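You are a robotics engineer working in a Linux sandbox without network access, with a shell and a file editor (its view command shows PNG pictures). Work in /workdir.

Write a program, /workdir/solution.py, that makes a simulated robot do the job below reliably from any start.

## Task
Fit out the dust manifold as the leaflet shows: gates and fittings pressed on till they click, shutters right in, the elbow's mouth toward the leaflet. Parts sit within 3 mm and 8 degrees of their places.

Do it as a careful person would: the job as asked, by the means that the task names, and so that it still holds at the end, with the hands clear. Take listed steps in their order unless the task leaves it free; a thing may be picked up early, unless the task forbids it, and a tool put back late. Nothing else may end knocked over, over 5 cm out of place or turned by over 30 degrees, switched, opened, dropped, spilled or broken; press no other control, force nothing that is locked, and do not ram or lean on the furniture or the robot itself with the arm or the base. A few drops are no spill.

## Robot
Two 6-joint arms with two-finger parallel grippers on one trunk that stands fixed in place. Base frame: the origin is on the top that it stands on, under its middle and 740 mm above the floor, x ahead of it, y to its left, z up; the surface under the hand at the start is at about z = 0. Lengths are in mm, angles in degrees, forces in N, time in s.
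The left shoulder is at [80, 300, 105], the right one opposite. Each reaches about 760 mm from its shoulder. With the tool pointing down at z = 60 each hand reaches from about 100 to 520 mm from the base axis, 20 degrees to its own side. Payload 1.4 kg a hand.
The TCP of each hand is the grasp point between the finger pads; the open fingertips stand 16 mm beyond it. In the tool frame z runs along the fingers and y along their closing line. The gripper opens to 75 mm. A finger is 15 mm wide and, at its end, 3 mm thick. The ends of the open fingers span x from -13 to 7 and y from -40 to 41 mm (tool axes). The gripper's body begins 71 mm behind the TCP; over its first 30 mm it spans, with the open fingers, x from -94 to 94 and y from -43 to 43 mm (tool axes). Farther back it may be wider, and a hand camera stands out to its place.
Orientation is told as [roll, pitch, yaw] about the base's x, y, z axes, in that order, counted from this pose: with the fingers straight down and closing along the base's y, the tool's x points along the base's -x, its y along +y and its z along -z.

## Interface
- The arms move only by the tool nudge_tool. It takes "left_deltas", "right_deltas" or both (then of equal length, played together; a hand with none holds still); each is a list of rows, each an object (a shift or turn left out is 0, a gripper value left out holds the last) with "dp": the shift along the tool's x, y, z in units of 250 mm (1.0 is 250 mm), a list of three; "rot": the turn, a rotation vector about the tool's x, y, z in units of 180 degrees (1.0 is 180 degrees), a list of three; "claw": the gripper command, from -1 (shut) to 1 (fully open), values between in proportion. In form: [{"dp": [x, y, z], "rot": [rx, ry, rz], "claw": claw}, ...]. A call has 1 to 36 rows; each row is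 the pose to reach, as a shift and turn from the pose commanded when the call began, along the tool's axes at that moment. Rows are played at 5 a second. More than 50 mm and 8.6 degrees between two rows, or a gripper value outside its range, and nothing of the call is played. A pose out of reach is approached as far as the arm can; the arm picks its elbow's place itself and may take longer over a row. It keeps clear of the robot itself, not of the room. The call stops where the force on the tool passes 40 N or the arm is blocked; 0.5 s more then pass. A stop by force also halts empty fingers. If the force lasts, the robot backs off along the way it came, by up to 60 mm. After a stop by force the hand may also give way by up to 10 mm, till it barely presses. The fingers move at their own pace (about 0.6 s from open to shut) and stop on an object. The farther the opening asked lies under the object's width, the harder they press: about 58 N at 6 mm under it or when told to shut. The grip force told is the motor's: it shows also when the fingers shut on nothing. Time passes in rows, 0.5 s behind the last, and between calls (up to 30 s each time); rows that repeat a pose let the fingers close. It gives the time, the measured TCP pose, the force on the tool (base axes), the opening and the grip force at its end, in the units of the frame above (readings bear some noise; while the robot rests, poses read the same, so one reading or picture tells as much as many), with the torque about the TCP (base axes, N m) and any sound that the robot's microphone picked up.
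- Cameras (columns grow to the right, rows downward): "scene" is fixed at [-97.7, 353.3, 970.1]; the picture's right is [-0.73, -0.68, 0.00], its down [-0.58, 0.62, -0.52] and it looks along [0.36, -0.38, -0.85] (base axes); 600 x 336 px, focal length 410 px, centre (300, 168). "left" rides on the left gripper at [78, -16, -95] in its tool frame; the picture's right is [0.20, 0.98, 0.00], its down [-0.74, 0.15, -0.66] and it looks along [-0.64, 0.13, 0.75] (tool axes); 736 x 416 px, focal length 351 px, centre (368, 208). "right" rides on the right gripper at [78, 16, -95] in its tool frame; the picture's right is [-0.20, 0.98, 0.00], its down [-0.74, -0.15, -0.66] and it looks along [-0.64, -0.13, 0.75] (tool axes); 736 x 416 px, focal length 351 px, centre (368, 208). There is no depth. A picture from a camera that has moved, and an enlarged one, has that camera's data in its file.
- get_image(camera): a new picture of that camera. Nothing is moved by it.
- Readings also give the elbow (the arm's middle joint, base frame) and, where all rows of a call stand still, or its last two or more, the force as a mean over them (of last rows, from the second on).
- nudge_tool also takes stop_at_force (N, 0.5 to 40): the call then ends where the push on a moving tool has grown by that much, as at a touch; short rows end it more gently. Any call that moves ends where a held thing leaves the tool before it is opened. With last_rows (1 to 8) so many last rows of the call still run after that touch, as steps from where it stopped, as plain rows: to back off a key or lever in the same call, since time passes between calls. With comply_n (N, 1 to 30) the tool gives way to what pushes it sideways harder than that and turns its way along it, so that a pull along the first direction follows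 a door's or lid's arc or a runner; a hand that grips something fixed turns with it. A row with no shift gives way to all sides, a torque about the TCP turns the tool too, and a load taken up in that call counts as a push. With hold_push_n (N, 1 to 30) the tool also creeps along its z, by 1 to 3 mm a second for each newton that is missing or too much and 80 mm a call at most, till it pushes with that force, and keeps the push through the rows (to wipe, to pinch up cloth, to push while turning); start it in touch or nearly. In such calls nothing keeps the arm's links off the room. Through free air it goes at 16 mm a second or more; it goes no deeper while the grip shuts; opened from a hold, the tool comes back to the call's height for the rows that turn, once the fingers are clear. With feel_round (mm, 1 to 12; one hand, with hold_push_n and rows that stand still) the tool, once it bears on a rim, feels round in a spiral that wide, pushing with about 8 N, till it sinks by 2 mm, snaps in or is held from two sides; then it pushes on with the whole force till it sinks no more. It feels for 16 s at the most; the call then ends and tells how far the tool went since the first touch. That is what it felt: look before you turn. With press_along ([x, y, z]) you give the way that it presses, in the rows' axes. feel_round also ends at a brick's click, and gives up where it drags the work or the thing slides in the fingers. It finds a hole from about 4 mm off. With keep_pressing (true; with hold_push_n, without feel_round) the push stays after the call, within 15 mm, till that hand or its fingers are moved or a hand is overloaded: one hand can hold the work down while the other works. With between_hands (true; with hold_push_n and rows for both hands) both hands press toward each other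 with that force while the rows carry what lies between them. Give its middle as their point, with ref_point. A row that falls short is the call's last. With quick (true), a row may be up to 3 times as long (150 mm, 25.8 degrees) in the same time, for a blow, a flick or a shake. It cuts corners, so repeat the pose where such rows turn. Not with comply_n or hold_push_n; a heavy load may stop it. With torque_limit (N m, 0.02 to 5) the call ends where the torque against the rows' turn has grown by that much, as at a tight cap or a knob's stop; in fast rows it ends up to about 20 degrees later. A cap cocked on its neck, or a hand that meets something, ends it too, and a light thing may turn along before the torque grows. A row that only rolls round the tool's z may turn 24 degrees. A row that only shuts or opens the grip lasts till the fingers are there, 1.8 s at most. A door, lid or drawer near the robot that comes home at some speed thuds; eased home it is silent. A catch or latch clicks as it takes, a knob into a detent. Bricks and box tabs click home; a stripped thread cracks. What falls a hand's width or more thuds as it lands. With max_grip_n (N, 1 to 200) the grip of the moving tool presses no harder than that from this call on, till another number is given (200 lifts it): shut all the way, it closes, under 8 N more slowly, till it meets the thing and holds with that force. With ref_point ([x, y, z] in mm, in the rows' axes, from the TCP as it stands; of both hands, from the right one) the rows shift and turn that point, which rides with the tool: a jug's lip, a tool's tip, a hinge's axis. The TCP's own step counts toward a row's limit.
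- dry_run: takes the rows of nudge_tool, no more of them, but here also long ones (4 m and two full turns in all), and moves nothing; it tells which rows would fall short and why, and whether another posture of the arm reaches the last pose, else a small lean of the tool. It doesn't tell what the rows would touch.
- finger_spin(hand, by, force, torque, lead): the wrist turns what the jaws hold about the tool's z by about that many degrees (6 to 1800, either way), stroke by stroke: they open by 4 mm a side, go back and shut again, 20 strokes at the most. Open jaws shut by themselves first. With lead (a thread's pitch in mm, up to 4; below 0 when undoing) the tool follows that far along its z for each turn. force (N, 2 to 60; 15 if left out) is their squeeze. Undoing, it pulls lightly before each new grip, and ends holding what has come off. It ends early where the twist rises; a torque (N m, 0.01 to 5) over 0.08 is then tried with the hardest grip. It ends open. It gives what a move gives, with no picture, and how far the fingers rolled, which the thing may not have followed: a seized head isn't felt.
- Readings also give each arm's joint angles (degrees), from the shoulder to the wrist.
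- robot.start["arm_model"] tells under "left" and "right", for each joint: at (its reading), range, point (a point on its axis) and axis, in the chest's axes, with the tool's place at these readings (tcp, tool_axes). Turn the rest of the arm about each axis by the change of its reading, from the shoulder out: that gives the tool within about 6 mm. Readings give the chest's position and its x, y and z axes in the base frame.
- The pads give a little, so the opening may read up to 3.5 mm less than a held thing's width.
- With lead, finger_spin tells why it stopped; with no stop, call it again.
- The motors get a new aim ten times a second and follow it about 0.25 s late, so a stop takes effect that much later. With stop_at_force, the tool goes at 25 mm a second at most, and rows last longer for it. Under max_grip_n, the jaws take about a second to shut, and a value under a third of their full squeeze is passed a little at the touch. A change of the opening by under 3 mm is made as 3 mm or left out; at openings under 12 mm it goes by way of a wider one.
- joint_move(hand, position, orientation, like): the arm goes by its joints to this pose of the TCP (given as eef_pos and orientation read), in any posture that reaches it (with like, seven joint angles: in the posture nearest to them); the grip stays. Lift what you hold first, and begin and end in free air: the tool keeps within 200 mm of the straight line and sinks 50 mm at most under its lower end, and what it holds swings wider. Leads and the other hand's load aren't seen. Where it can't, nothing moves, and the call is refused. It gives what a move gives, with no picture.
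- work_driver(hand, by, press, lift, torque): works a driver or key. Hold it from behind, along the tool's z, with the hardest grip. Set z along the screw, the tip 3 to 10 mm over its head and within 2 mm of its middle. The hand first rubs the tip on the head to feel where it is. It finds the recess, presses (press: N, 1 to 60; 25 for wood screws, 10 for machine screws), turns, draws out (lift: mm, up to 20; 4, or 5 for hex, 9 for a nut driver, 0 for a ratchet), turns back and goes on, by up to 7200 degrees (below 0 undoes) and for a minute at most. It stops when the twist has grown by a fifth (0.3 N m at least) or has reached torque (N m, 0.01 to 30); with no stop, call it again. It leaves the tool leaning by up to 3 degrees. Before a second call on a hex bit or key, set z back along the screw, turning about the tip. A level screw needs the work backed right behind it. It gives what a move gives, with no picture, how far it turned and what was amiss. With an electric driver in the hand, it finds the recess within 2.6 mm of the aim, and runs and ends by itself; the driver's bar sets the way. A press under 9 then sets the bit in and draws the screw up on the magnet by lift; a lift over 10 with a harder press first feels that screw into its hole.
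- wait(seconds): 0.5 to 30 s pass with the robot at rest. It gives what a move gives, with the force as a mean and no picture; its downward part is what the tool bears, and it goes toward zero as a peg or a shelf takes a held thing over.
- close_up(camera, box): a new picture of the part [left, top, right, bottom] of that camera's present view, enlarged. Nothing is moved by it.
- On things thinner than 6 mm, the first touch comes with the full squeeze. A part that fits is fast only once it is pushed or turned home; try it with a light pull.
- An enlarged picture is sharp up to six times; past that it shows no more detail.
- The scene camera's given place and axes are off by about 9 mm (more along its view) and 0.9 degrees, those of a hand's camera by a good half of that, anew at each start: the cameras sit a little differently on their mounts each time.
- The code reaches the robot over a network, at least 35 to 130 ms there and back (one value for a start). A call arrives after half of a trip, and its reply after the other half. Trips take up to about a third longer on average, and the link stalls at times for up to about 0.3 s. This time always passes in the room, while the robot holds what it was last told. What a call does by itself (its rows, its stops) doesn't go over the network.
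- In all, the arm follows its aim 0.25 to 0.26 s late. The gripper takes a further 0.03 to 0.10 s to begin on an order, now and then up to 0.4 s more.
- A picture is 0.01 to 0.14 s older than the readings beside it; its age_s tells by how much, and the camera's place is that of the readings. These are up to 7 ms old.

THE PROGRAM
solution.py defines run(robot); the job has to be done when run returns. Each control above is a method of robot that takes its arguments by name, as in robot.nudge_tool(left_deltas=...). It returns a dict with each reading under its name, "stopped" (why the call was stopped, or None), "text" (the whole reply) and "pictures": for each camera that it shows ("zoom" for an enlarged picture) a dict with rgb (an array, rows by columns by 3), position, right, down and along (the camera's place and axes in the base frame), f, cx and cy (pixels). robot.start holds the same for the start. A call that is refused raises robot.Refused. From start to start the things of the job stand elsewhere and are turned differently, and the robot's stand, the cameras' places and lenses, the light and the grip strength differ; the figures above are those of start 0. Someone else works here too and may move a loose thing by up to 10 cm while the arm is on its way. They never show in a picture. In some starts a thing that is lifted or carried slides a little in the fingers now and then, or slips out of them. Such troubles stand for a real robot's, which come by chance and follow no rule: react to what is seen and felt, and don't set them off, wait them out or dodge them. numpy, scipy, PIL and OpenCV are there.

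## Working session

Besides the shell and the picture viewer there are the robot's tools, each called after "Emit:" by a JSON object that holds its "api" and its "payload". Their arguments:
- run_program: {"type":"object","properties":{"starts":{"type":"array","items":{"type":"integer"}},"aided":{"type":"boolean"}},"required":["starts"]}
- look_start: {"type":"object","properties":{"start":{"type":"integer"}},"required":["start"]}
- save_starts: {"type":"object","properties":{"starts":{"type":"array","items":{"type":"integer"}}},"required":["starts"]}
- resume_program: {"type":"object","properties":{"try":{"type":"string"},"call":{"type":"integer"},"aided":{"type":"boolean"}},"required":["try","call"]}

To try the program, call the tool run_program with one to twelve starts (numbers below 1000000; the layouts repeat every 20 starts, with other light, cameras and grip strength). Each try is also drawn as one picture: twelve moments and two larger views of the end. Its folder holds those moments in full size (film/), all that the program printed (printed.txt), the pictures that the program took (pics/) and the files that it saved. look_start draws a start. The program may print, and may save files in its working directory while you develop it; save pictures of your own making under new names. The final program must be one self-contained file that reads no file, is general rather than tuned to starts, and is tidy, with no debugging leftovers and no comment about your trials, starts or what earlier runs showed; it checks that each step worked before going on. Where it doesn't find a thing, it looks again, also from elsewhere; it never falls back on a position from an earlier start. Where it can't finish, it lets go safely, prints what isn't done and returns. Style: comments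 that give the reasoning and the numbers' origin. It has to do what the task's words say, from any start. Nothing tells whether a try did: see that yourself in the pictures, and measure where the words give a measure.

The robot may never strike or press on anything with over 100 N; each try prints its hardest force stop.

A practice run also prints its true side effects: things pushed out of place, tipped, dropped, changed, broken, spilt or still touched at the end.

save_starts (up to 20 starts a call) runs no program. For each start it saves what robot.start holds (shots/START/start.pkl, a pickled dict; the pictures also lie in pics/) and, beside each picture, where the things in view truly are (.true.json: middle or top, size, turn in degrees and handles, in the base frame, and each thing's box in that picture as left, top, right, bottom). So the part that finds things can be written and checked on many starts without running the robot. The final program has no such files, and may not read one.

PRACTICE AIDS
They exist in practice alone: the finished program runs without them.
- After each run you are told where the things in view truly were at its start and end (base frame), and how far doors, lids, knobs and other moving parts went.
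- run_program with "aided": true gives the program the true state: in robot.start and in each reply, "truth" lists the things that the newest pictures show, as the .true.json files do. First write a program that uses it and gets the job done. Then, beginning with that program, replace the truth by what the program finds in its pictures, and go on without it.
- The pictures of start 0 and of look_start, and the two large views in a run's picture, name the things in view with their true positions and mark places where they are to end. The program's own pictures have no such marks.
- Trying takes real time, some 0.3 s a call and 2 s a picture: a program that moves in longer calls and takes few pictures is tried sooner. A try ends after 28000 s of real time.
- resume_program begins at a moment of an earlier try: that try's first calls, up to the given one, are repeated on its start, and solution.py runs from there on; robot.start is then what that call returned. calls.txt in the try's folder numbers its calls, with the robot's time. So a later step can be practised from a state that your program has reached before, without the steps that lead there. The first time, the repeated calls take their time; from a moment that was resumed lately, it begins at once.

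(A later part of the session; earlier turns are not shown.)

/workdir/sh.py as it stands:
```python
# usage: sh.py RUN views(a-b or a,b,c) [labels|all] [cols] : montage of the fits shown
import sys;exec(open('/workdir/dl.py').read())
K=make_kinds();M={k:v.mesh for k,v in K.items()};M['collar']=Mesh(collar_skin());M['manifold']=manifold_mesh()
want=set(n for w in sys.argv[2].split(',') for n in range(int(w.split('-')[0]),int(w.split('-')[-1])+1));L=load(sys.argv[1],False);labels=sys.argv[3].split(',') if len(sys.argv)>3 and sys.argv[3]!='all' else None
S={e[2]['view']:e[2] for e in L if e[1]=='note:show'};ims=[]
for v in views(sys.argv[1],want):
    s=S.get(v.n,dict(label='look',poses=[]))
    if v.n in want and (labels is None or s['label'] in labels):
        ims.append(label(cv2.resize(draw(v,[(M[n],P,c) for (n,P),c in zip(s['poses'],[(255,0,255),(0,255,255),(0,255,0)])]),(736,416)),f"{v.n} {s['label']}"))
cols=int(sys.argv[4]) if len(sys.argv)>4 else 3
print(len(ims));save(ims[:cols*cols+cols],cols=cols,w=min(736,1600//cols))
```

```bash
cd /workdir && export OMP_NUM_THREADS=1 OPENBLAS_NUM_THREADS=1 && sed -n 182,226p runs/031_start64/debug.txt | cut -c1-200; python3 sh.py 031_start64 400-446 all 4
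```

```text
== steel shutter left lean 22 width 25.6 to red [370.05 135.29  78.5    0.     0.     0.03] from [209.12 -91.6    3.38  -1.48  -0.38 -30.5 ]
[353] refind steel shutter [-0.72  1.74  1.63  0.86 -0.17 -0.59] 0.51 0.63 148 [55, 55]
[355] refind steel shutter [ 1.02 -0.23 -0.13  0.35  0.44  0.01] 0.54 0.61 148 [54, 54]
   run [ 0.71 -0.36  0.65  0.62 -0.52 -0.58] lag [ 0.33  1.55  0.26 -0.56  1.02  0.05]
  width 25.4 25.6 grip off [ 1.02  0.17  0.37  0.53  0.12 -0.83]
[360] in hand [-1.2   0.11 -1.85  0.31 -0.3   0.32] 0.56 0.70 87 37 25.4
[363] in hand [ 0.59 -0.17 -0.72  0.04  0.08  0.1 ] 0.62 0.73 50 24 25.4
[363] host [ 1.6  -1.29 -1.54  0.01  0.24 -0.05] 0.70 0.60 176
   part from seat [-78.78   1.49  -1.04  -0.05   0.52  -0.35]
   run [ 4.33  3.43  0.25 -0.02 -0.69  0.21] lag [ 0.75  0.58 -1.08 -1.6  -0.79 -0.94]
   run [ 0.79 -1.07  1.23  0.13  0.13 -0.12] lag [ 0.53  1.01 -1.87 -0.92 -0.81 -0.85]
   run [-2.66  0.57 -1.26  0.08  0.14  0.15] lag [ 0.36  0.6  -1.22 -1.36 -0.72 -0.49]
   run [ 0.35  0.97  0.25  0.04  0.1  -0.03] lag [ 0.57  0.7  -1.43 -1.23 -0.83 -0.79]
[374] in hand [-0.07 -0.01  0.03  0.1   0.03 -0.18] 0.64 0.74 83 39 25.1
[374] host [-0.1   1.1  -0.8   0.06  0.14  0.02] 0.67 0.59 148
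   part from seat [-61.23  -2.16   0.17  -0.25  -0.2    0.13]
   run [ 0.07 -1.28  0.35  0.25  0.05 -0.02] lag [ 0.29  1.03 -1.85 -0.94 -0.58 -0.52]
   run [-0.53  0.48 -0.46 -0.08 -0.19 -0.15] lag [ 0.37  0.57 -1.22 -1.41 -0.64 -0.74]
[379] in hand [ 0.05  0.04 -0.09  0.07  0.01 -0.01] 0.62 0.73 84 39 25.1
[379] host [0.06 0.57 0.25 0.04 0.07 0.03] 0.65 0.59 144
   part from seat [-60.65  -1.13   0.39  -0.03   0.12   0.09]
  entered [-47.61  -0.36  -0.77  -0.32  -0.11  -0.18] F [-2.4  1.1 -1.4] lag [ 0.28  0.98 -1.84 -0.78 -0.38 -0.5 ]
  entered [-47.61  -0.36  -0.77  -0.32  -0.11  -0.18] F [-2.4  1.1 -1.4] lag [ 0.28  0.98 -1.84 -0.78 -0.38 -0.5 ]
  pushed 32 0 [-35.5    1.36   0.61  -0.07   1.17  -0.61] F [-2.6 -0.6 -1.3] lag [ 0.31  0.82 -1.41 -2.06  0.89 -0.14] 
  pushed 20 0 [-19.76   0.51  -0.62   0.15   0.05  -0.1 ] F [-2.9  0.8 -2.8] lag [ 0.49  0.79 -1.72 -2.97  1.66 -0.57] 
  pushed 4 0 [-10.67   0.42   0.13   0.24   1.02  -0.15] F [-4.3  1.1 -0.9] lag [ 0.82  1.26 -1.87 -2.21  0.21 -0.97] 
  pushed 6 1 [-1.22 -0.62  0.57 -0.34 -1.07  0.35] F [-1.3  0.7 -1.7] lag [-0.19  0.92 -1.74 -0.    1.44  0.58] pop
[388] checkpoint step
== red gate left lean 22 width 56 to red [419.55 135.31  57.2    0.     0.     0.03] from [419.55 135.31  57.2    0.     0.     0.03]
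[391] refind red gate [-0.47  1.49 -1.35  0.34  0.33 -3.61] 0.71 0.53 319 [100, 101]
[393] refind red gate [-0.11 -1.15  0.44 -0.12  0.22 -0.24] 0.62 0.55 312 [103, 103]
   run [ 0.76 -0.23  0.83  0.22  0.01 -0.91] lag [ 0.35  1.04  0.72 -0.97 -0.62 -0.15]
  width 55.8 56 grip off [ 1.03  0.22  0.49 -0.13 -0.02 -0.93]
  pressed again 12 [-0.32 -2.06 -0.91 -0.27 -0.22 -0.28] F [-0.7 -3.7 19.1] snap
  pressed again 19 [-1.84 -1.85 -2.28 -0.09 -0.02 -0.33] F [-1.5 -2.6 22.5] snap
  pressed again 25 [-2.93 -2.63 -6.55 -0.24 -1.11 -0.56] F [-2.4 -2.9 33.9] snap
  pressed again 31 [-2.86 -1.92 -6.48  0.05  1.43 -0.59] F [-3.3 -0.2 28.6] snap
  pressed again 36 [-2.69 -2.36 -6.66 -0.21  0.06 -0.67] F [ 0.8 -4.7 31.2] snap
[405] checkpoint step
== steel shutter right lean -40 width 25.6 to None [ 227.2  -112.69    0.      0.      0.    -57.89] from [ 124.96 -238.88   -3.04    1.48   -0.52  -10.04]
[411] refind steel shutter [14.46 12.78 12.97 -0.01 -0.03  0.45] 0.10 0.08 83 [-9, -4]
[411] SETBACK the steel shutter is not where it was
[411] checkpoint step
[411] SETBACK no way is found to take the steel shutter
[411] checkpoint step
12
```

View /workdir/tmp/m.png

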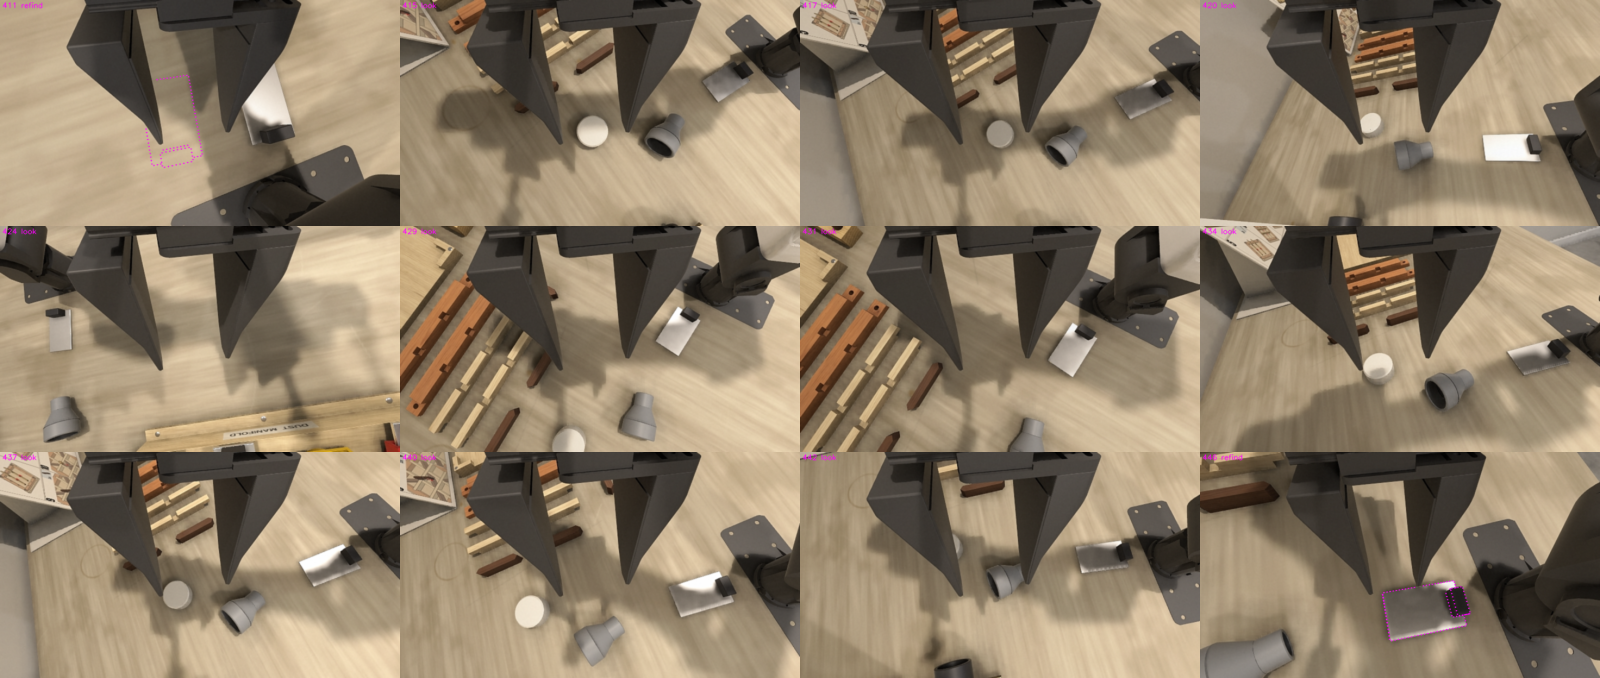

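```bash
cd /workdir && for s in 13 15 66; do echo "--- $s"; grep -E "^== .*elbow|SETBACK.*elbow|SETBACK.*left the|rake .*elbow|refind black" runs/031_start$s/debug.txt | cut -c1-190 | sed 's/; the commanded.*//' | tail -42; done
```

```text
--- 13
[687] refind black elbow [-1.14 -0.94 -1.87 -1.21  0.53 10.83] 0.28 0.32 206 [35, 29]
[687] SETBACK the black elbow is not where it was
== rake black elbow right [389.68 143.71  26.47  99.32 -10.84 -56.33] [ 376.26  129.58   44.7   180.     39.13 -168.19] [ 307.59   59.67   44.7   180.     39.13 -168.19]
== black elbow right lean 133 width 66.2 to None [238.44 148.43  27.53  99.17 -10.86 171.87] from [304.9   76.43  26.68  99.45 -10.38  90.67]
[833] refind black elbow [ -9.47   6.53   6.31   0.75  -0.3  176.84] 0.42 0.30 202 [16, 40, 21]
[833] SETBACK the black elbow is not where it was
== black elbow left lean -52 width 49.0 to None [197.91 -62.69   0.     0.     0.   -51.17] from [369.3  103.24  32.68  99.21 -10.47 -92.39]
[840] refind black elbow [ 2.62 -0.07 -2.61 -0.27 -0.89 -4.26] 0.42 0.31 196 [41, 41]
[842] refind black elbow [-0.76 -0.9   0.53  0.27  0.3  -0.89] 0.25 0.19 162 [10, 10]
[842] SETBACK the black elbow is not where it was
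== rake black elbow right [308.95  60.22  24.04 -99.97 -10.35 -34.07] [ 334.1    91.89   43.76 -180.     25.12 -153.55] [ 301.78   -0.63   43.76 -180.     25.12 -153.55]
== black elbow left lean 64 width 66.2 to None [ 250.1  -163.97    0.      0.      0.   -122.28] from [302.1   -5.79  26.49 -97.99 -11.46 -20.74]
[867] refind black elbow [-2.73 -2.95 -0.89 -0.43 -0.03  0.49] 0.60 0.59 253 [100, 99, 99]
[869] refind black elbow [  0.3  -19.53   6.75   1.75  -0.57   0.45] 0.27 0.23 248 [-4, 21, -2]
[869] SETBACK the black elbow is not where it was
== black elbow left lean -60 width 66.2 to None [264.32  28.26   0.     0.     0.   -60.29] from [300.39 -26.55  31.25 -97.87 -10.32 -22.68]
[877] refind black elbow [-4.75 10.82 -5.93 -1.28 -0.35 -0.87] 0.68 0.66 222 [121, 120]
[879] refind black elbow [-9.56 -0.17  0.32 -0.02 -0.    1.58] 0.62 0.64 201 [92, 92]
[887] SETBACK the left arm was stopped: stopped in row 6 (left hand): the held thing left the tool
== black elbow left lean -52 width 66.2 to None [167.32  35.25   0.     0.     0.   -58.45] from [347.57  23.71  24.33  99.79 -11.25 -93.18]
[964] refind black elbow [10.73  2.39  2.31 -1.3   0.84  0.04] 0.30 0.24 187 [22, 18]
[964] SETBACK the black elbow is not where it was
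== rake black elbow left [301.08 -26.07  26.7  -98.81 -10.46  -0.51] [ 319.35   24.12   46.78 -180.     24.21   95.54] [ 280.36  -65.78   46.78 -180.     24.21   95.54]
== black elbow left lean -64 width 66.2 to None [281.9   26.79   0.     0.     0.   -60.91] from [264.28 -23.35  25.   -99.47 -10.38 -17.17]
[1050] refind black elbow [ 2.33 -0.31  1.7  -0.06 -0.93  0.58] 0.69 0.65 229 [121, 122, 120]
[1052] refind black elbow [-1.09 -0.4   0.35 -0.31 -0.13  0.17] 0.69 0.69 208 [117, 117]
[1056] SETBACK the left arm was stopped: stopped in row 5 (left hand): the held thing left the tool
== black elbow left lean -76 width 49.0 to None [321.29 -36.2   27.53 -99.17 -10.86  58.58] from [293.75 -53.56  26.21 -99.65 -10.61   5.04]
[1067] refind black elbow [-1.54 -0.52  0.99  0.88  0.2  -0.04] 0.71 0.61 241 [122, 122, 122]
[1069] refind black elbow [-0.13  1.03 -0.09 -0.1  -0.5   0.08] 0.72 0.65 235 [124, 123, 124]
[1087] refind black elbow [ 0.7   3.03  6.58 -0.29 -0.05 -2.99] 0.70 0.56 313 [119, 119, 118]
== black elbow right lean 122 width 66.2 to None [266.57  61.76  27.53 -99.17 -10.86 -36.22] from [292.66 -84.19  28.46 -99.28 -11.14 -59.33]
[1095] refind black elbow [-0.42  1.47 -0.66  0.13 -0.13  0.02] 0.70 0.53 356 [154, 56, 154]
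[1097] refind black elbow [-0.35  0.46 -0.19  0.21  0.02  0.03] 0.69 0.55 351 [154, 154]
[1113] refind black elbow [-2.13  0.29  2.18  0.07 -0.4   3.82] 0.64 0.53 351 [145, 145, 149]
== black elbow left lean 60 width 66.2 to None [ 325.66 -146.76    0.      0.      0.   -108.47] from [268.38  60.33  29.32 -98.88 -11.15 -32.46]
[1120] refind black elbow [-1.7  -1.59 -2.21  0.06 -0.36  0.07] 0.61 0.62 254 [107, 107, 108]
[1122] refind black elbow [-0.14 -0.78 -0.51 -0.06 -0.16 -0.01] 0.68 0.66 244 [111, 111, 111]
[1141] refind black elbow [ 4.48 -4.4   4.02 -0.85  0.31 -0.17] 0.64 0.58 254 [111, 111]
== black elbow left lean 30 width 49.0 to red [465.74  36.05  89.1    0.     0.    -0.06] from [ 331.41 -155.04    2.6    -0.02   -0.91 -108.64]
[1146] refind black elbow [-1.55  0.63 -1.82  0.21 -0.12 -1.34] 0.71 0.57 251 [110, 110]
[1148] refind black elbow [-0.31  0.04  0.3   0.5   0.01 -0.18] 0.70 0.64 244 [121, 121]
--- 15
[953] SETBACK the black elbow is not where it was
== rake black elbow left [487.03 405.84   0.72  -0.27   0.9   75.92] [ 498.3   450.6    71.83 -180.     25.75 -164.11] [ 450.11  365.27   71.83 -180.     25.75 -164.11]
== black elbow left lean 22 width 49.0 to red [464.38 190.57  89.1    0.     0.     1.06] from [480.81 392.48  -5.23  -0.6   -0.8   75.33]
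[1089] refind black elbow [  -1.93  -18.88    7.02    0.59   -3.01 -177.51] 0.34 0.31 223 [24, 45, 27]
[1089] SETBACK the black elbow is not where it was
== black elbow left lean 12 width 49.0 to red [464.38 190.57  89.1    0.     0.     1.06] from [483.23 393.05  -0.86   0.05  -1.27 -99.15]
[1095] refind black elbow [ 11.76  16.74 -18.6   -0.83   0.3   -1.18] 0.18 0.14 235 [-10, 0]
[1095] SETBACK the black elbow is not where it was
== rake black elbow left [ 495.54  424.72    0.46    0.09   -1.12 -118.92] [ 487.22  410.88   73.02 -180.     23.26 -140.88] [ 434.24  328.43   73.02 -180.     23.26 -140.88]
[1227] SETBACK no way is found to take the black elbow
== black elbow left lean 52 width 66.2 to None [ 331.55   47.43    0.      0.      0.   -105.66] from [ 490.41  431.99   -0.83    0.49    0.01 -112.63]
[1236] refind black elbow [-16.93 -14.55  -9.15   0.04   0.35   0.76] 0.10 0.23 238 [0, 9]
[1236] SETBACK the black elbow is not where it was
[1301] SETBACK no way is found to take the black elbow
== rake black elbow left [508.27 443.2   28.14  99.02 -10.77 -48.56] [497.28 433.79  47.56 180.    30.63 154.46] [447.94 349.11  47.56 180.    30.63 154.46]
== black elbow left lean 30 width 49.0 to red [464.38 190.57  89.1    0.     0.     1.06] from [467.61 364.66   0.35   0.09  -0.24 -79.13]
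[1438] refind black elbow [ 0.88 -4.09 -2.36 -0.22  0.63 -1.84] 0.17 0.21 251 [12, 12]
[1438] SETBACK the black elbow is not where it was
== rake black elbow left [479.04 379.91  24.17  99.   -10.95 -11.79] [ 494.    354.95   43.43 -180.     32.3  -168.11] [ 404.6   314.79   43.43 -180.     32.3  -168.11]
== black elbow left lean -56 width 45.0 to None [ 199.05 -189.18   27.53   99.17  -10.86  165.44] from [373.41 270.52  23.44  99.32 -11.52 145.81]
[1514] refind black elbow [0.92 0.14 1.27 1.   0.87 0.43] 0.58 0.53 357 [139, 139, 139]
[1516] refind black elbow [ 0.28 -1.07 -0.05  0.17  0.1  -0.04] 0.56 0.57 363 [144, 144]
[1526] SETBACK the left arm was stopped: stopped in row 7 (left hand): the held thing left the tool
== black elbow left lean 64 width 66.2 to None [321.08  -1.38   0.     0.     0.     8.13] from [319.38 175.73  23.2   99.44 -11.51 165.32]
[1538] refind black elbow [ 0.3  -1.21  3.15  0.22 -0.49 -0.5 ] 0.71 0.63 248 [115, 116]
[1540] refind black elbow [ 0.65 -0.31  0.58  0.33  0.18 -0.26] 0.74 0.66 204 [94, 94]
[1562] refind black elbow [ 3.03 -4.49  3.48 -0.41  0.14 -0.99] 0.70 0.65 249 [127, 127]
== black elbow left lean 37 width 49.0 to red [464.38 190.57  89.1    0.     0.     1.06] from [326.54 -10.67   1.29  -0.39   0.2    7.14]
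[1567] refind black elbow [-2.5   0.4   0.3  -0.35 -0.22  0.63] 0.67 0.56 249 [105, 105]
[1569] refind black elbow [-0.49  0.15 -0.21  0.27  0.59  0.35] 0.64 0.60 219 [98, 98]
[1578] SETBACK the left arm was stopped: stopped in row 7 (left hand): the held thing left the tool
== black elbow left lean -52 width 45.0 to None [ 206.58 -196.79   27.53   99.17  -10.86  167.85] from [367.66  -5.21  28.25  99.05 -10.53 176.01]
[1590] refind black elbow [  4.82 -11.02  -0.47   0.5    2.2    0.05] 0.58 0.50 338 [0, 127, 127]
[1592] refind black elbow [ 0.16 -0.12 -0.89 -0.23  0.08  0.01] 0.54 0.53 355 [122, 122]
[1608] refind black elbow [ 3.54 -0.54  0.93 -0.03  2.01  0.41] 0.65 0.56 353 [152, 152, 152]
== black elbow left lean -52 width 66.2 to None [209.55 -74.55   0.     0.     0.   -55.75] from [ 211.46 -200.64   32.57   99.62  -12.82  168.17]
[1613] refind black elbow [-0.21 -0.08 -1.55 -0.45 -0.09 -0.36] 0.62 0.61 195 [98, 98]
[1615] refind black elbow [-0.33 -0.42  0.1  -0.13  0.04 -0.01] 0.63 0.64 159 [79, 79]
[1631] refind black elbow [-3.86  0.15 -0.45 -0.33  1.04 -3.54] 0.60 0.61 169 [83, 83, 82]
== black elbow left lean 37 width 49.0 to red [464.38 190.57  89.1    0.     0.     1.06] from [202.41 -75.98   3.64  -1.05   0.28 -59.29]
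[1637] refind black elbow [ 3.   -3.14  0.75 -1.25 -0.73 -0.26] 0.68 0.56 251 [107, 107]
[1639] refind black elbow [ 0.41  0.79 -0.33  0.94  0.31  0.32] 0.67 0.58 234 [100, 100]
--- 66
[194] SETBACK the left arm was stopped: stopped in row 10 (left hand): the held thing left the tool
== black elbow left lean -52 width 49.0 to None [268.96  18.48   0.     0.     0.   -74.95] from [611.79 473.95  23.28 -98.57 -11.6   88.83]
[641] refind black elbow [ 3.73 -1.3   0.22  1.35  0.    0.9 ] 0.70 0.70 223 [129, 129]
[643] refind black elbow [-0.01  0.16 -0.1   0.19 -0.08  0.24] 0.72 0.72 195 [115, 115]
[661] refind black elbow [ 5.4  -2.22 -0.25  0.19 -0.08 13.03] 0.69 0.61 201 [101, 101, 67]
== black elbow left lean 22 width 49.0 to red [472.72 196.12  89.1    0.     0.     1.1 ] from [270.81  16.49   4.45   0.14   0.14 -61.91]
[666] refind black elbow [ 0.44  1.27 -2.44 -1.18  0.22 -1.08] 0.77 0.66 243 [123, 123]
[668] refind black elbow [ 0.2   0.19 -0.1   0.05  0.22 -0.04] 0.72 0.68 242 [124, 123]
[678] SETBACK the left arm was stopped: stopped in row 6 (left hand): the held thing left the tool
[733] SETBACK no way is found to take the black elbow
[784] SETBACK no way is found to take the black elbow
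== black elbow right lean 133 width 66.2 to None [ 313.   -142.57   27.53   99.17  -10.86  178.67] from [317.72  -3.55  29.02  99.13 -10.68  80.99]
[850] refind black elbow [14.29 -6.88 -1.36 -0.29  0.3  -0.53] 0.30 0.29 358 [47, 51]
[850] SETBACK the black elbow is not where it was
== black elbow left lean -52 width 49.0 to None [277.11 -41.71   0.     0.     0.   -72.3 ] from [330.96 -27.44  26.7  -99.27 -10.47 -27.83]
[879] refind black elbow [-9.57  1.81  8.3   0.13 -0.51 -1.15] 0.28 0.26 204 [23, 25]
[879] SETBACK the black elbow is not where it was
[939] SETBACK no way is found to take the black elbow
== rake black elbow right [395.09   5.    27.4   98.91 -10.56 -94.69] [ 375.2   -16.82   47.24 -180.     26.57 -151.37] [ 294.98   39.48   47.24 -180.     26.57 -151.37]
== black elbow right lean 122 width 66.2 to None [ 275.82 -133.65   27.53   99.17  -10.86  174.62] from [271.59  51.09  27.6   98.42 -11.16  67.04]
[1009] refind black elbow [-1.1  -1.26 -0.83  0.22  0.43  0.64] 0.56 0.54 355 [141, 142]
[1011] refind black elbow [ 0.55 -0.16 -0.08  0.27 -0.06 -0.2 ] 0.60 0.56 352 [142, 142]
[1029] refind black elbow [ 0.88 -1.36 -0.3   0.93  0.68 -0.34] 0.61 0.54 356 [142, 141, 141]
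== black elbow left lean -52 width 49.0 to None [330.88 506.98   0.     0.     0.    54.88] from [ 276.32 -136.31   25.78   98.29  -11.63  174.45]
[1037] refind black elbow [ 0.55 -3.8   3.28 -1.24  0.42 -0.64] 0.64 0.67 199 [107, 107]
[1039] refind black elbow [-0.48 -0.81 -0.17 -0.25  0.39 -0.57] 0.68 0.70 164 [94, 94]
[1058] refind black elbow [  7.54  -3.45  -4.98   0.07   0.92 -16.13] 0.70 0.62 190 [59, 99, 43]
== black elbow left lean 30 width 49.0 to red [472.72 196.12  89.1    0.     0.     1.1 ] from [334.92 505.49  -0.02   0.72   0.58  38.75]
[1064] refind black elbow [ 0.48  3.14  0.3   0.89 -0.33  0.44] 0.75 0.67 251 [130, 130]
[1066] refind black elbow [-0.07 -0.2  -0.34  0.03  0.33  0.27] 0.76 0.70 240 [132, 132]
```

```bash
cd /workdir && export OMP_NUM_THREADS=1 OPENBLAS_NUM_THREADS=1 && grep -E "^== .*elbow|SETBACK.*elbow|SETBACK.*left the|rake .*elbow|refind black" runs/031_start15/debug.txt | cut -c1-190 | sed 's/; the commanded.*//' | head -24; python3 sh.py 031_start15 600-1520 refind 4
```

```text
== black elbow left lean 64 width 66.2 to None [ 235.21 -135.21    0.      0.      0.   -127.4 ] from [465.58 367.05  25.45 -98.52 -10.46   4.13]
[609] refind black elbow [ 9.44 -6.74 -4.11 -0.77  1.34  0.08] 0.64 0.62 237 [90, 91, 90]
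[611] refind black elbow [ 6.91 -2.18  0.23 -0.19 -0.1   0.77] 0.14 0.15 224 [-12, -1]
[611] SETBACK the black elbow is not where it was
== black elbow left lean 60 width 66.2 to None [ 234.68 -142.4     0.      0.      0.   -120.77] from [497.89 360.95  24.26 -99.32 -10.93  29.84]
[620] refind black elbow [ 0.09 -0.92 -1.9   0.78  0.27 -0.3 ] 0.60 0.62 231 [96, 96, 96]
[622] refind black elbow [ 5.43 -3.71  5.77  0.07  0.44 -0.28] 0.19 0.19 233 [-6, 8, 8]
[622] SETBACK the black elbow is not where it was
== black elbow left lean 99 width 45.0 to None [114.2  -85.23  27.53 -99.17 -10.86 -66.02] from [ 481.25  349.23   28.39 -100.4   -10.42    2.19]
[629] refind black elbow [-4.47 -2.8  -5.53  1.62 -0.82 -0.63] 0.70 0.68 170 [80, 80, 80]
[631] refind black elbow [-1.7  -1.37  0.59 -0.36 -0.69 -2.82] 0.67 0.62 207 [84, 84, 84]
[639] SETBACK the left arm was stopped: stopped in row 6 (left hand): the held thing left the tool
[706] SETBACK no way is found to take the black elbow
[772] SETBACK no way is found to take the black elbow
[834] SETBACK no way is found to take the black elbow
== rake black elbow left [ 489.37  426.11   -1.3     0.28    0.38 -115.21] [ 480.78  412.64   70.3  -180.     23.9  -170.54] [ 429.59  329.08   70.3  -180.     23.9  -170.54]
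== black elbow left lean -52 width 49.0 to None [191.69 -23.47   0.     0.     0.   -50.96] from [512.7  444.75  24.16  98.7  -10.62 -49.13]
[953] refind black elbow [ 13.92 -17.86  -4.22   0.97  -0.72  -3.43] 0.25 0.24 215 [13, 17]
[953] SETBACK the black elbow is not where it was
== rake black elbow left [487.03 405.84   0.72  -0.27   0.9   75.92] [ 498.3   450.6    71.83 -180.     25.75 -164.11] [ 450.11  365.27   71.83 -180.     25.75 -164.11]
== black elbow left lean 22 width 49.0 to red [464.38 190.57  89.1    0.     0.     1.06] from [480.81 392.48  -5.23  -0.6   -0.8   75.33]
[1089] refind black elbow [  -1.93  -18.88    7.02    0.59   -3.01 -177.51] 0.34 0.31 223 [24, 45, 27]
[1089] SETBACK the black elbow is not where it was
== black elbow left lean 12 width 49.0 to red [464.38 190.57  89.1    0.     0.     1.06] from [483.23 393.05  -0.86   0.05  -1.27 -99.15]
13
```

View /workdir/tmp/m.png

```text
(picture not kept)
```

```bash
cd /workdir && cat s/47_parts.py s/40_vision.py
```

```text
# ---------------------------------------------------------------------------------------------
# Finding loose parts: first by colour and shape, then by their edges.

class Tints:
    """A view's colours as logarithms, counted from the table's; that cancels the light and the colour cast."""

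    def __init__(self, view, table):
        r, g, b = cv2.split(np.log(view.image + 6))
        layers = np.dstack([(r + g + b) / 3, r - g, b - g])
        self.light, red, blue = cv2.split(layers - np.median(view.lookup(layers, table), axis=0))
        # The wood is yellowish, so all that is white, grey or black comes out about 0.2 bluer.
        plain = (np.abs(blue - red - 0.235) < 0.165) & (blue > -0.02)
        self.masks = {'red': (red > 0.35) & (blue > -0.25), 'orange': (red > 0.35) & (blue < -0.33),
                      'yellow': (np.abs(red - 0.12) < 0.23) & (blue < -0.35), 'green': (red < -0.2) & (blue < -0.08),
                      'blue': (blue - red > 0.42) & (blue > 0.25), 'white': plain, 'steel': plain, 'grey': plain,
                      'black': (plain & (self.light < -0.3)) | ((np.hypot(red, blue) < 0.3) & (self.light < -0.8))}


LIGHTNESS = {'black': (-3, -0.5), 'grey': (-0.95, 0.15), 'white': (-0.3, 2), 'steel': (-0.7, 2)}     # against the table
CELL = 2.5                                      # mm; shapes are compared at this grain


def seeds(view, mask):
    """Pixels that lie deep inside patches of the mask, at least a part's width apart."""
    mask = cv2.morphologyEx(mask.astype(np.uint8), cv2.MORPH_CLOSE, np.ones((5, 5), np.uint8))
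    depth, found = cv2.distanceTransform(mask, cv2.DIST_L2, 3), []
    for _ in range(16):
        _, deepest, _, uv = cv2.minMaxLoc(depth)
        if deepest < 5:
            break
        point = view.on_level(np.array([uv], float), 20)[0]
        scale = view.f / max(apply(inv(view.pose), point)[2], 60)
        cv2.circle(depth, uv, int(max(42 * scale, deepest)), 0, -1)
        if 8 < deepest / scale < 48:
            found.append(np.array(uv, float))
    return found


def shape_matches(view, evidence, uv, kind, rests):
    """(overlap, pose) for each way that the kind can lie in these rests near this pixel, the best first.

    evidence is 1 where the picture has the part's colour, -1 where it hasn't, and 0 where that is unknown.
    """
    step = CELL * view.f / apply(inv(view.pose), view.on_level(uv[None], 20)[0])[2]
    patch = cv2.warpAffine(cv2.GaussianBlur(evidence, (0, 0), step / 2.5), np.c_[np.eye(2) * step, uv - 44 * step], (89, 89),
                           flags=cv2.INTER_LINEAR | cv2.WARP_INVERSE_MAP)
    found = []
    for rest in rests:
        height = apply(rest, kind.mesh.middle)[2]
        x, y, _ = view.on_level(uv[None], height)[0]
        for yaw in [0] if kind.is_round and abs(rest[2, 2]) > 0.99 else range(0, 360, 12):
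            cells = np.round((view.project(apply(shift(x, y, 0) @ rz(yaw) @ rest, kind.mesh.at)) - uv) / step) + 31
            shape = np.zeros((63, 63), np.uint8)
            shape[tuple(np.clip(cells, 0, 62).astype(int).T[::-1])] = 1
            shape = cv2.morphologyEx(shape, cv2.MORPH_CLOSE, np.ones((3, 3), np.uint8))
            shape = cv2.dilate(shape, np.ones((3, 3), np.uint8))
            cv2.drawContours(shape, cv2.findContours(shape, cv2.RETR_EXTERNAL, cv2.CHAIN_APPROX_NONE)[0], -1, 1, -1)
            inside = cv2.erode(shape, np.ones((5, 5), np.uint8))
            fringe = cv2.morphologyEx(shape, cv2.MORPH_GRADIENT, np.ones((3, 3), np.uint8))
            kernel = (inside / max(inside.sum(), 1) - fringe / max(fringe.sum(), 1)).astype(np.float32) / 2
            _, overlap, _, at = cv2.minMaxLoc(cv2.matchTemplate(patch, kernel, cv2.TM_CCORR))
            there = view.on_level((uv + (np.array(at) - 13) * step)[None], height)[0]
            found.append((overlap, shift(there[0], there[1], 0) @ rz(yaw) @ rest))
    return sorted(found, key=lambda match: -match[0])


def is_alike(kind, A, B, mm, degrees):
    """Whether two poses of a part are nearly the same; a round part may be turned about its axis."""
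    change = between(A, B, kind.mesh.middle)
    angle = np.degrees(np.arccos(np.clip(A[:3, 2] @ B[:3, 2], -1, 1))) if kind.is_round else norm(change[3:])
    return norm(change[:3]) < mm and angle < degrees


def lookalike(kind, A, B, mm, degrees):
    """Pose A or one of its lookalikes, whichever is nearly B; None if none is."""
    return next((P for P in A @ kind.lookalikes if is_alike(kind, P, B, mm, degrees)), None)


def identify(view, tints, evidence, uv, kind, colour, rests):
    """The best fit of this kind of part near the pixel, with its merit; None if nothing like it is there."""
    matches, guesses = shape_matches(view, evidence, uv, kind, rests), []
    for overlap, pose in matches:
        if overlap > max(0.5, matches[0][0] - 0.15) and not any(is_alike(kind, pose, other, 99, 40) for _, other in guesses):
            guesses.append((overlap, pose))
    best, (darkest, lightest) = None, LIGHTNESS.get(colour, (-9, 9))
    for overlap, pose in guesses[:5]:
        corners = view.project(apply(pose, kind.mesh.corners))
        spots = corners + np.linspace(0.3, 1, 8)[:, None, None] * (corners.mean(0) - corners)
        if darkest < np.percentile(view.lookup(tints.light, spots), 60) < lightest:
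            fit = best_fit(view, kind.mesh, pose, (5, 5, 2.5, 1.2, 1.2, 10), (3, 2, 1.3, 0.9, 0.6, 0.45), hops=1)
            fit.merit = 2 * overlap * fit.quality
            if fit.count and (best is None or fit.merit > best.merit):
                best = fit
    return best


def slot_lines(view, pose):
    """The contrast of level lines on a gate's side at -x, or None where the view doesn't show that side well."""
    z, y = np.meshgrid(np.arange(SLOT - 6, SLOT + 6, 0.25), np.arange(-20.0, 21))
    uv = view.project(apply(pose, np.c_[np.full(y.size, -30), y.ravel(), z.ravel()])).reshape(y.shape + (2,))
    shown = view.shows(uv).all(1)
    if shown.sum() < 15 or unit(apply(inv(pose), view.pose[:3, 3]) - (-30, 0, SLOT))[0] > -0.4:
        return None
    profile = np.log(cv2.remap(view.image, uv[shown].astype(np.float32), None, cv2.INTER_LINEAR).max(2).mean(0) + 6)
    return np.ptp(profile - np.polyval(np.polyfit(z[0], profile, 1), z[0]))


# ---------------------------------------------------------------------------------------------
# Fitting a mesh to the edges in a picture.

class View:
    """A picture, with the pose of its camera. Blind are the pixels that the gripper covers."""

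    def __init__(self, picture, pose):
        self.f, self.centre = picture['f'], np.array([picture['cx'], picture['cy']]) - 0.5
        self.pose = pose
        self.image = cv2.GaussianBlur(picture['rgb'].astype(np.float32), (0, 0), 0.8)
        self.size = np.array(self.image.shape[1::-1])
        self.blind = np.zeros(self.image.shape[:2], np.uint8)

    def pixels(self, c):
        return c[..., :2] / np.maximum(c[..., 2:], 1e-3) * self.f + self.centre

    def project(self, points):
        return self.pixels(apply(inv(self.pose), points))

    def lookup(self, layer, uv):
        i = np.clip(uv + 0.5, 0, self.size - 1).astype(int)
        return layer[i[..., 1], i[..., 0]]

    def shows(self, uv):
        return np.all((uv > 3) & (uv < self.size - 4), axis=-1) & (self.lookup(self.blind, uv) == 0)

    def on_level(self, uv, z):
        """Where the rays through these pixels meet the level plane at height z."""
        rays = np.c_[(uv - self.centre) / self.f, np.ones(len(uv))] @ self.pose[:3, :3].T
        return self.pose[:3, 3] + rays * ((z - self.pose[2, 3]) / np.minimum(rays[:, 2:], -1e-3))

    def blank(self, skins, pose):
        for corners, faces in skins:
            for triangle in np.round(self.project(apply(pose, corners))).astype(np.int32)[faces]:
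                cv2.fillConvexPoly(self.blind, triangle, 1)
        width = 2 * int(round(self.f / 130)) + 1         # about 1 mm at the fingertips
        self.blind = cv2.dilate(self.blind, cv2.getStructuringElement(cv2.MORPH_ELLIPSE, (width, width)))


class Edges:
    """The pieces of a mesh's edges that a view shows; others are (mesh, pose) that may hide them.

    With anywhere, pieces behind the gripper or outside the picture are kept too.
    """

    def __init__(self, view, mesh, pose, others=(), most=500, anywhere=False):
        self.view = view
        M = inv(view.pose) @ pose
        sight = unit(inv(M)[:3, 3] - mesh.at)
        one, other = dot(sight, mesh.one_side), dot(sight, mesh.other_side)
        c = apply(M, mesh.at)
        wanted = ((one * other < 0) | (mesh.crease & (one > 0))) & (np.abs(dot(sight, mesh.along)) < 0.93)
        i = np.flatnonzero(wanted & (c[:, 2] > 20) & (anywhere | view.shows(view.pixels(c))))
        thinning = max(1.0, len(i) / most)
        i = i[np.linspace(0, len(i) - 1, min(len(i), most)).astype(int)]
        own = mesh.facing(M)
        hiding = np.concatenate([own] + [m.facing(inv(view.pose) @ P) for m, P in others])
        i = i[~covered(c[i, :2] / c[i, 2:], c[i, 2] - 0.7, hiding)]
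        self.at, self.along, c = mesh.at[i], mesh.along[i], c[i]
        # On the outline the thing lies on one side of the edge only; there the normal is made to point outward.
        normal = self.place(pose)[1]
        sides = [covered((c[:, :2] + s * normal) / c[:, 2:], np.full(len(i), 1e6), own) for s in (0.8, -0.8)]
        self.outline = sides[0] != sides[1]
        self.along[sides[0] & self.outline] *= -1
        self.worth = np.where(self.outline, 1, 0.6) * thinning

    def place(self, pose):
        """Each piece's pixel, its normal in the picture, and the pixels per mm there."""
        M = inv(self.view.pose) @ pose
        c = apply(M, self.at)
        uv = self.view.pixels(c)
        t = unit(self.view.pixels(c + 0.1 * self.along @ M[:3, :3].T) - uv)
        return uv, np.c_[t[:, 1], -t[:, 0]], self.view.f / c[:, 2]

    def match(self, pose, spread, darker=False):
        """For each piece the offset (pixels) and the weight (0 to 1) of the best edge within about spread mm."""
        uv, normal, scale = self.place(pose)
        spread = np.maximum(spread * scale, 0.5)
        steps = np.arange(-np.ceil(3 * spread.max()) - 2, np.ceil(3 * spread.max()) + 2.1)
        side = np.c_[-normal[:, 1], normal[:, 0]] * max(1.0, 0.6 * scale.mean())
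        profile = 0
        for s in (-1, 0, 1):
            p = ((uv + s * side)[:, None] + steps[:, None] * normal[:, None]).astype(np.float32)
            profile = profile + cv2.remap(self.view.image, p, None, cv2.INTER_LINEAR, borderMode=cv2.BORDER_REPLICATE) / 3
        slope = profile[:, 2:] - profile[:, :-2]
        steep = norm(slope)
        a, b, c = steep[:, :-2], steep[:, 1:-1], steep[:, 2:]
        peak = (b > a) & (b >= c) & ((slope[:, 1:-1].sum(2) > 0) | (not darker))
        where = steps[2:-2] + np.where(peak, 0.5 * (a - c) / np.minimum(a - 2 * b + c, -1e-6), 0)
        # Contrast is taken against the brightness, so that shade matters little; under 3 % it is grain.
        contrast = b / (profile[:, 2:-2].mean(2) + 40)
        weight = (peak & (contrast > 0.03)) * contrast / (contrast + 0.12) * np.exp(-0.5 * (where / spread[:, None]) ** 2)
        best = np.arange(len(uv)), weight.argmax(1)
        return where[best], weight[best], spread

    def rates(self, pose, pivot):
        """Pixels along each normal per mm of shift and per degree of turn about the pivot."""
        _, normal, scale = self.place(pose)
        points = apply(pose, self.at)
        c = apply(inv(self.view.pose), points)
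        g = (np.c_[normal, -dot(normal, c[:, :2]) / c[:, 2]] * scale[:, None]) @ self.view.pose[:3, :3].T
        return np.c_[g, np.radians(np.cross(points - pivot, g))]


class Fit:
    """A mesh's pose, drawn from a guess onto the picture's edges.

    doubt is how far the guess may be off along and about the base's axes. The edges are sought
    within each of the spreads in turn, from coarse to fine, at first mainly along the outline.
    """

    def __init__(self, view, mesh, guess, doubt, spreads, others=(), start=None, most=500):
        self.view, self.pose = view, guess if start is None else start
        self.count = self.score = self.outline = self.quality = self.support = 0
        prior = np.diag(np.asarray(doubt, float) ** -2)
        for spread in spreads:
            self.edges = edges = Edges(view, mesh, self.pose, others, most)
            if len(edges.at) < 12:
                return
            for _ in range(3):
                offset, weight, width = edges.match(self.pose, spread)
                if spread > 0.9:
                    weight = weight * np.where(edges.outline, 1, 0.35)
                pivot = apply(self.pose, mesh.middle)
                J = edges.rates(self.pose, pivot)
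                # Neighbouring pieces share their errors, so each counts as a third of a measurement.
                weighted = J.T * (weight / width ** 2 / 3)
                self.firmness = weighted @ J
                step = np.linalg.solve(self.firmness + prior, weighted @ offset + prior @ between(self.pose, guess, mesh.middle))
                self.pose = twist(step, pivot) @ self.pose
        weight = edges.match(self.pose, 0.4)[1]
        self.count, self.score = len(weight), weight.mean()
        self.outline = weight[edges.outline].sum() / (edges.outline.sum() + 3)
        self.quality = (self.score + self.outline) / 2
        # Poses that show unlike numbers of edges are compared by the sum of what they have beyond chance.
        self.support = (weight - 0.15) @ edges.worth


def best_fit(view, mesh, guess, doubt, spreads, others=(), starts=(None,), hops=4):
    """The best of several fits. Rims and chamfers lie side by side, and a single fit may settle on the wrong one."""
    fit = max((Fit(view, mesh, guess, doubt, spreads, others, start) for start in starts), key=lambda f: f.score)
    random = np.random.default_rng(0)
    for _ in range(hops if fit.count else 0):
        # Each hop moves the edges by about 1.5 mm, most of all in ways that the picture leaves loose.
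        pivot = apply(fit.pose, mesh.middle)
        J = fit.edges.rates(fit.pose, pivot) / fit.edges.place(fit.pose)[2][:, None]
        looseness = np.linalg.inv(J.T @ J / len(J) * 6 / 1.5 ** 2 + np.diag(np.asarray(doubt, float) ** -2))
        start = twist(np.linalg.cholesky(looseness) @ random.normal(size=6), pivot) @ fit.pose
        fit = max(fit, Fit(view, mesh, guess, doubt, (1.1, 0.8, 0.55, 0.4), others, start), key=lambda f: f.score)
    return fit


class Strokes:
    """A view's edges, in 16 layers by their direction and thickened by so many pixels, for trying many poses at once."""

    def __init__(self, view, pixels):
        gx, gy = (cv2.Sobel(view.image, -1, *order) / 4 for order in ((1, 0), (0, 1)))
        xx, xy, yy = (cv2.GaussianBlur(dot(a, b), (0, 0), 1.0) for a, b in ((gx, gx), (gx, gy), (gy, gy)))
        angle, steep = np.arctan2(2 * xy, xx - yy) / 2, np.sqrt(dot(gx, gx) + dot(gy, gy))
        u, v = np.meshgrid(*(np.arange(size, dtype=np.float32) for size in view.size))
        beside = [cv2.remap(steep, u + s * np.cos(angle), v + s * np.sin(angle), cv2.INTER_LINEAR) for s in (1, -1)]
        contrast = steep / (view.image.mean(2) + 40)
        weight = ((steep >= np.maximum(*beside)) & (contrast > 0.03)) * contrast / (contrast + 0.08)
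        disc = cv2.getStructuringElement(cv2.MORPH_ELLIPSE, (2 * int(round(pixels)) + 1,) * 2)
        self.layers = np.array([cv2.dilate(weight * (np.cos(2 * angle - k * np.pi / 8) > 0.88), disc) for k in range(16)])

    def best_shift(self, edges, pose, shifts):
        """(votes, pose) for the shift that lays most of these edges on strokes of their direction."""
        view, layer = edges.view, np.round(heading(edges.place(pose)[1]) * 16 / 180).astype(int) % 16
        uv = view.project(apply(pose, edges.at) + shifts[:, None])
        i = np.clip(uv + 0.5, 0, view.size - 1).astype(int)
        votes = ((self.layers[layer, i[..., 1], i[..., 0]] - 0.2) * view.shows(uv)) @ edges.worth
        return votes.max(), shift(*shifts[votes.argmax()]) @ pose


FINE = (2.4, 1.6, 1.1, 0.8, 0.55, 0.4)          # spreads (mm) for a fit whose guess is good
POOR = 0.33                                     # the quality of a fit that has missed its thing stays under 0.3


def lattice(*axes):
    return np.stack(np.meshgrid(*axes), axis=-1).reshape(-1, 3).astype(float)


def close_fit(view, mesh, guess, doubt, others, shifts, turns=(np.eye(4),)):
    """The fit from a good guess, unless a scan of these turns and shifts of the guess finds a clearly better one."""
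    fit = best_fit(view, mesh, guess, doubt, FINE, others)
    strokes = Strokes(view, 0.7 * view.f / norm(apply(guess, mesh.middle) - view.pose[:3, 3]))
    peaks = [strokes.best_shift(Edges(view, mesh, T @ guess, others, 300, anywhere=True), T @ guess, shifts) for T in turns]
    rivals = [Fit(view, mesh, pose, doubt, FINE[2:], others) for _, pose in sorted(peaks, key=lambda peak: -peak[0])[:5]]
    rival = max(rivals, key=lambda f: f.support)
    return rival if rival.support > 1.15 * fit.support + 3 else fit
```

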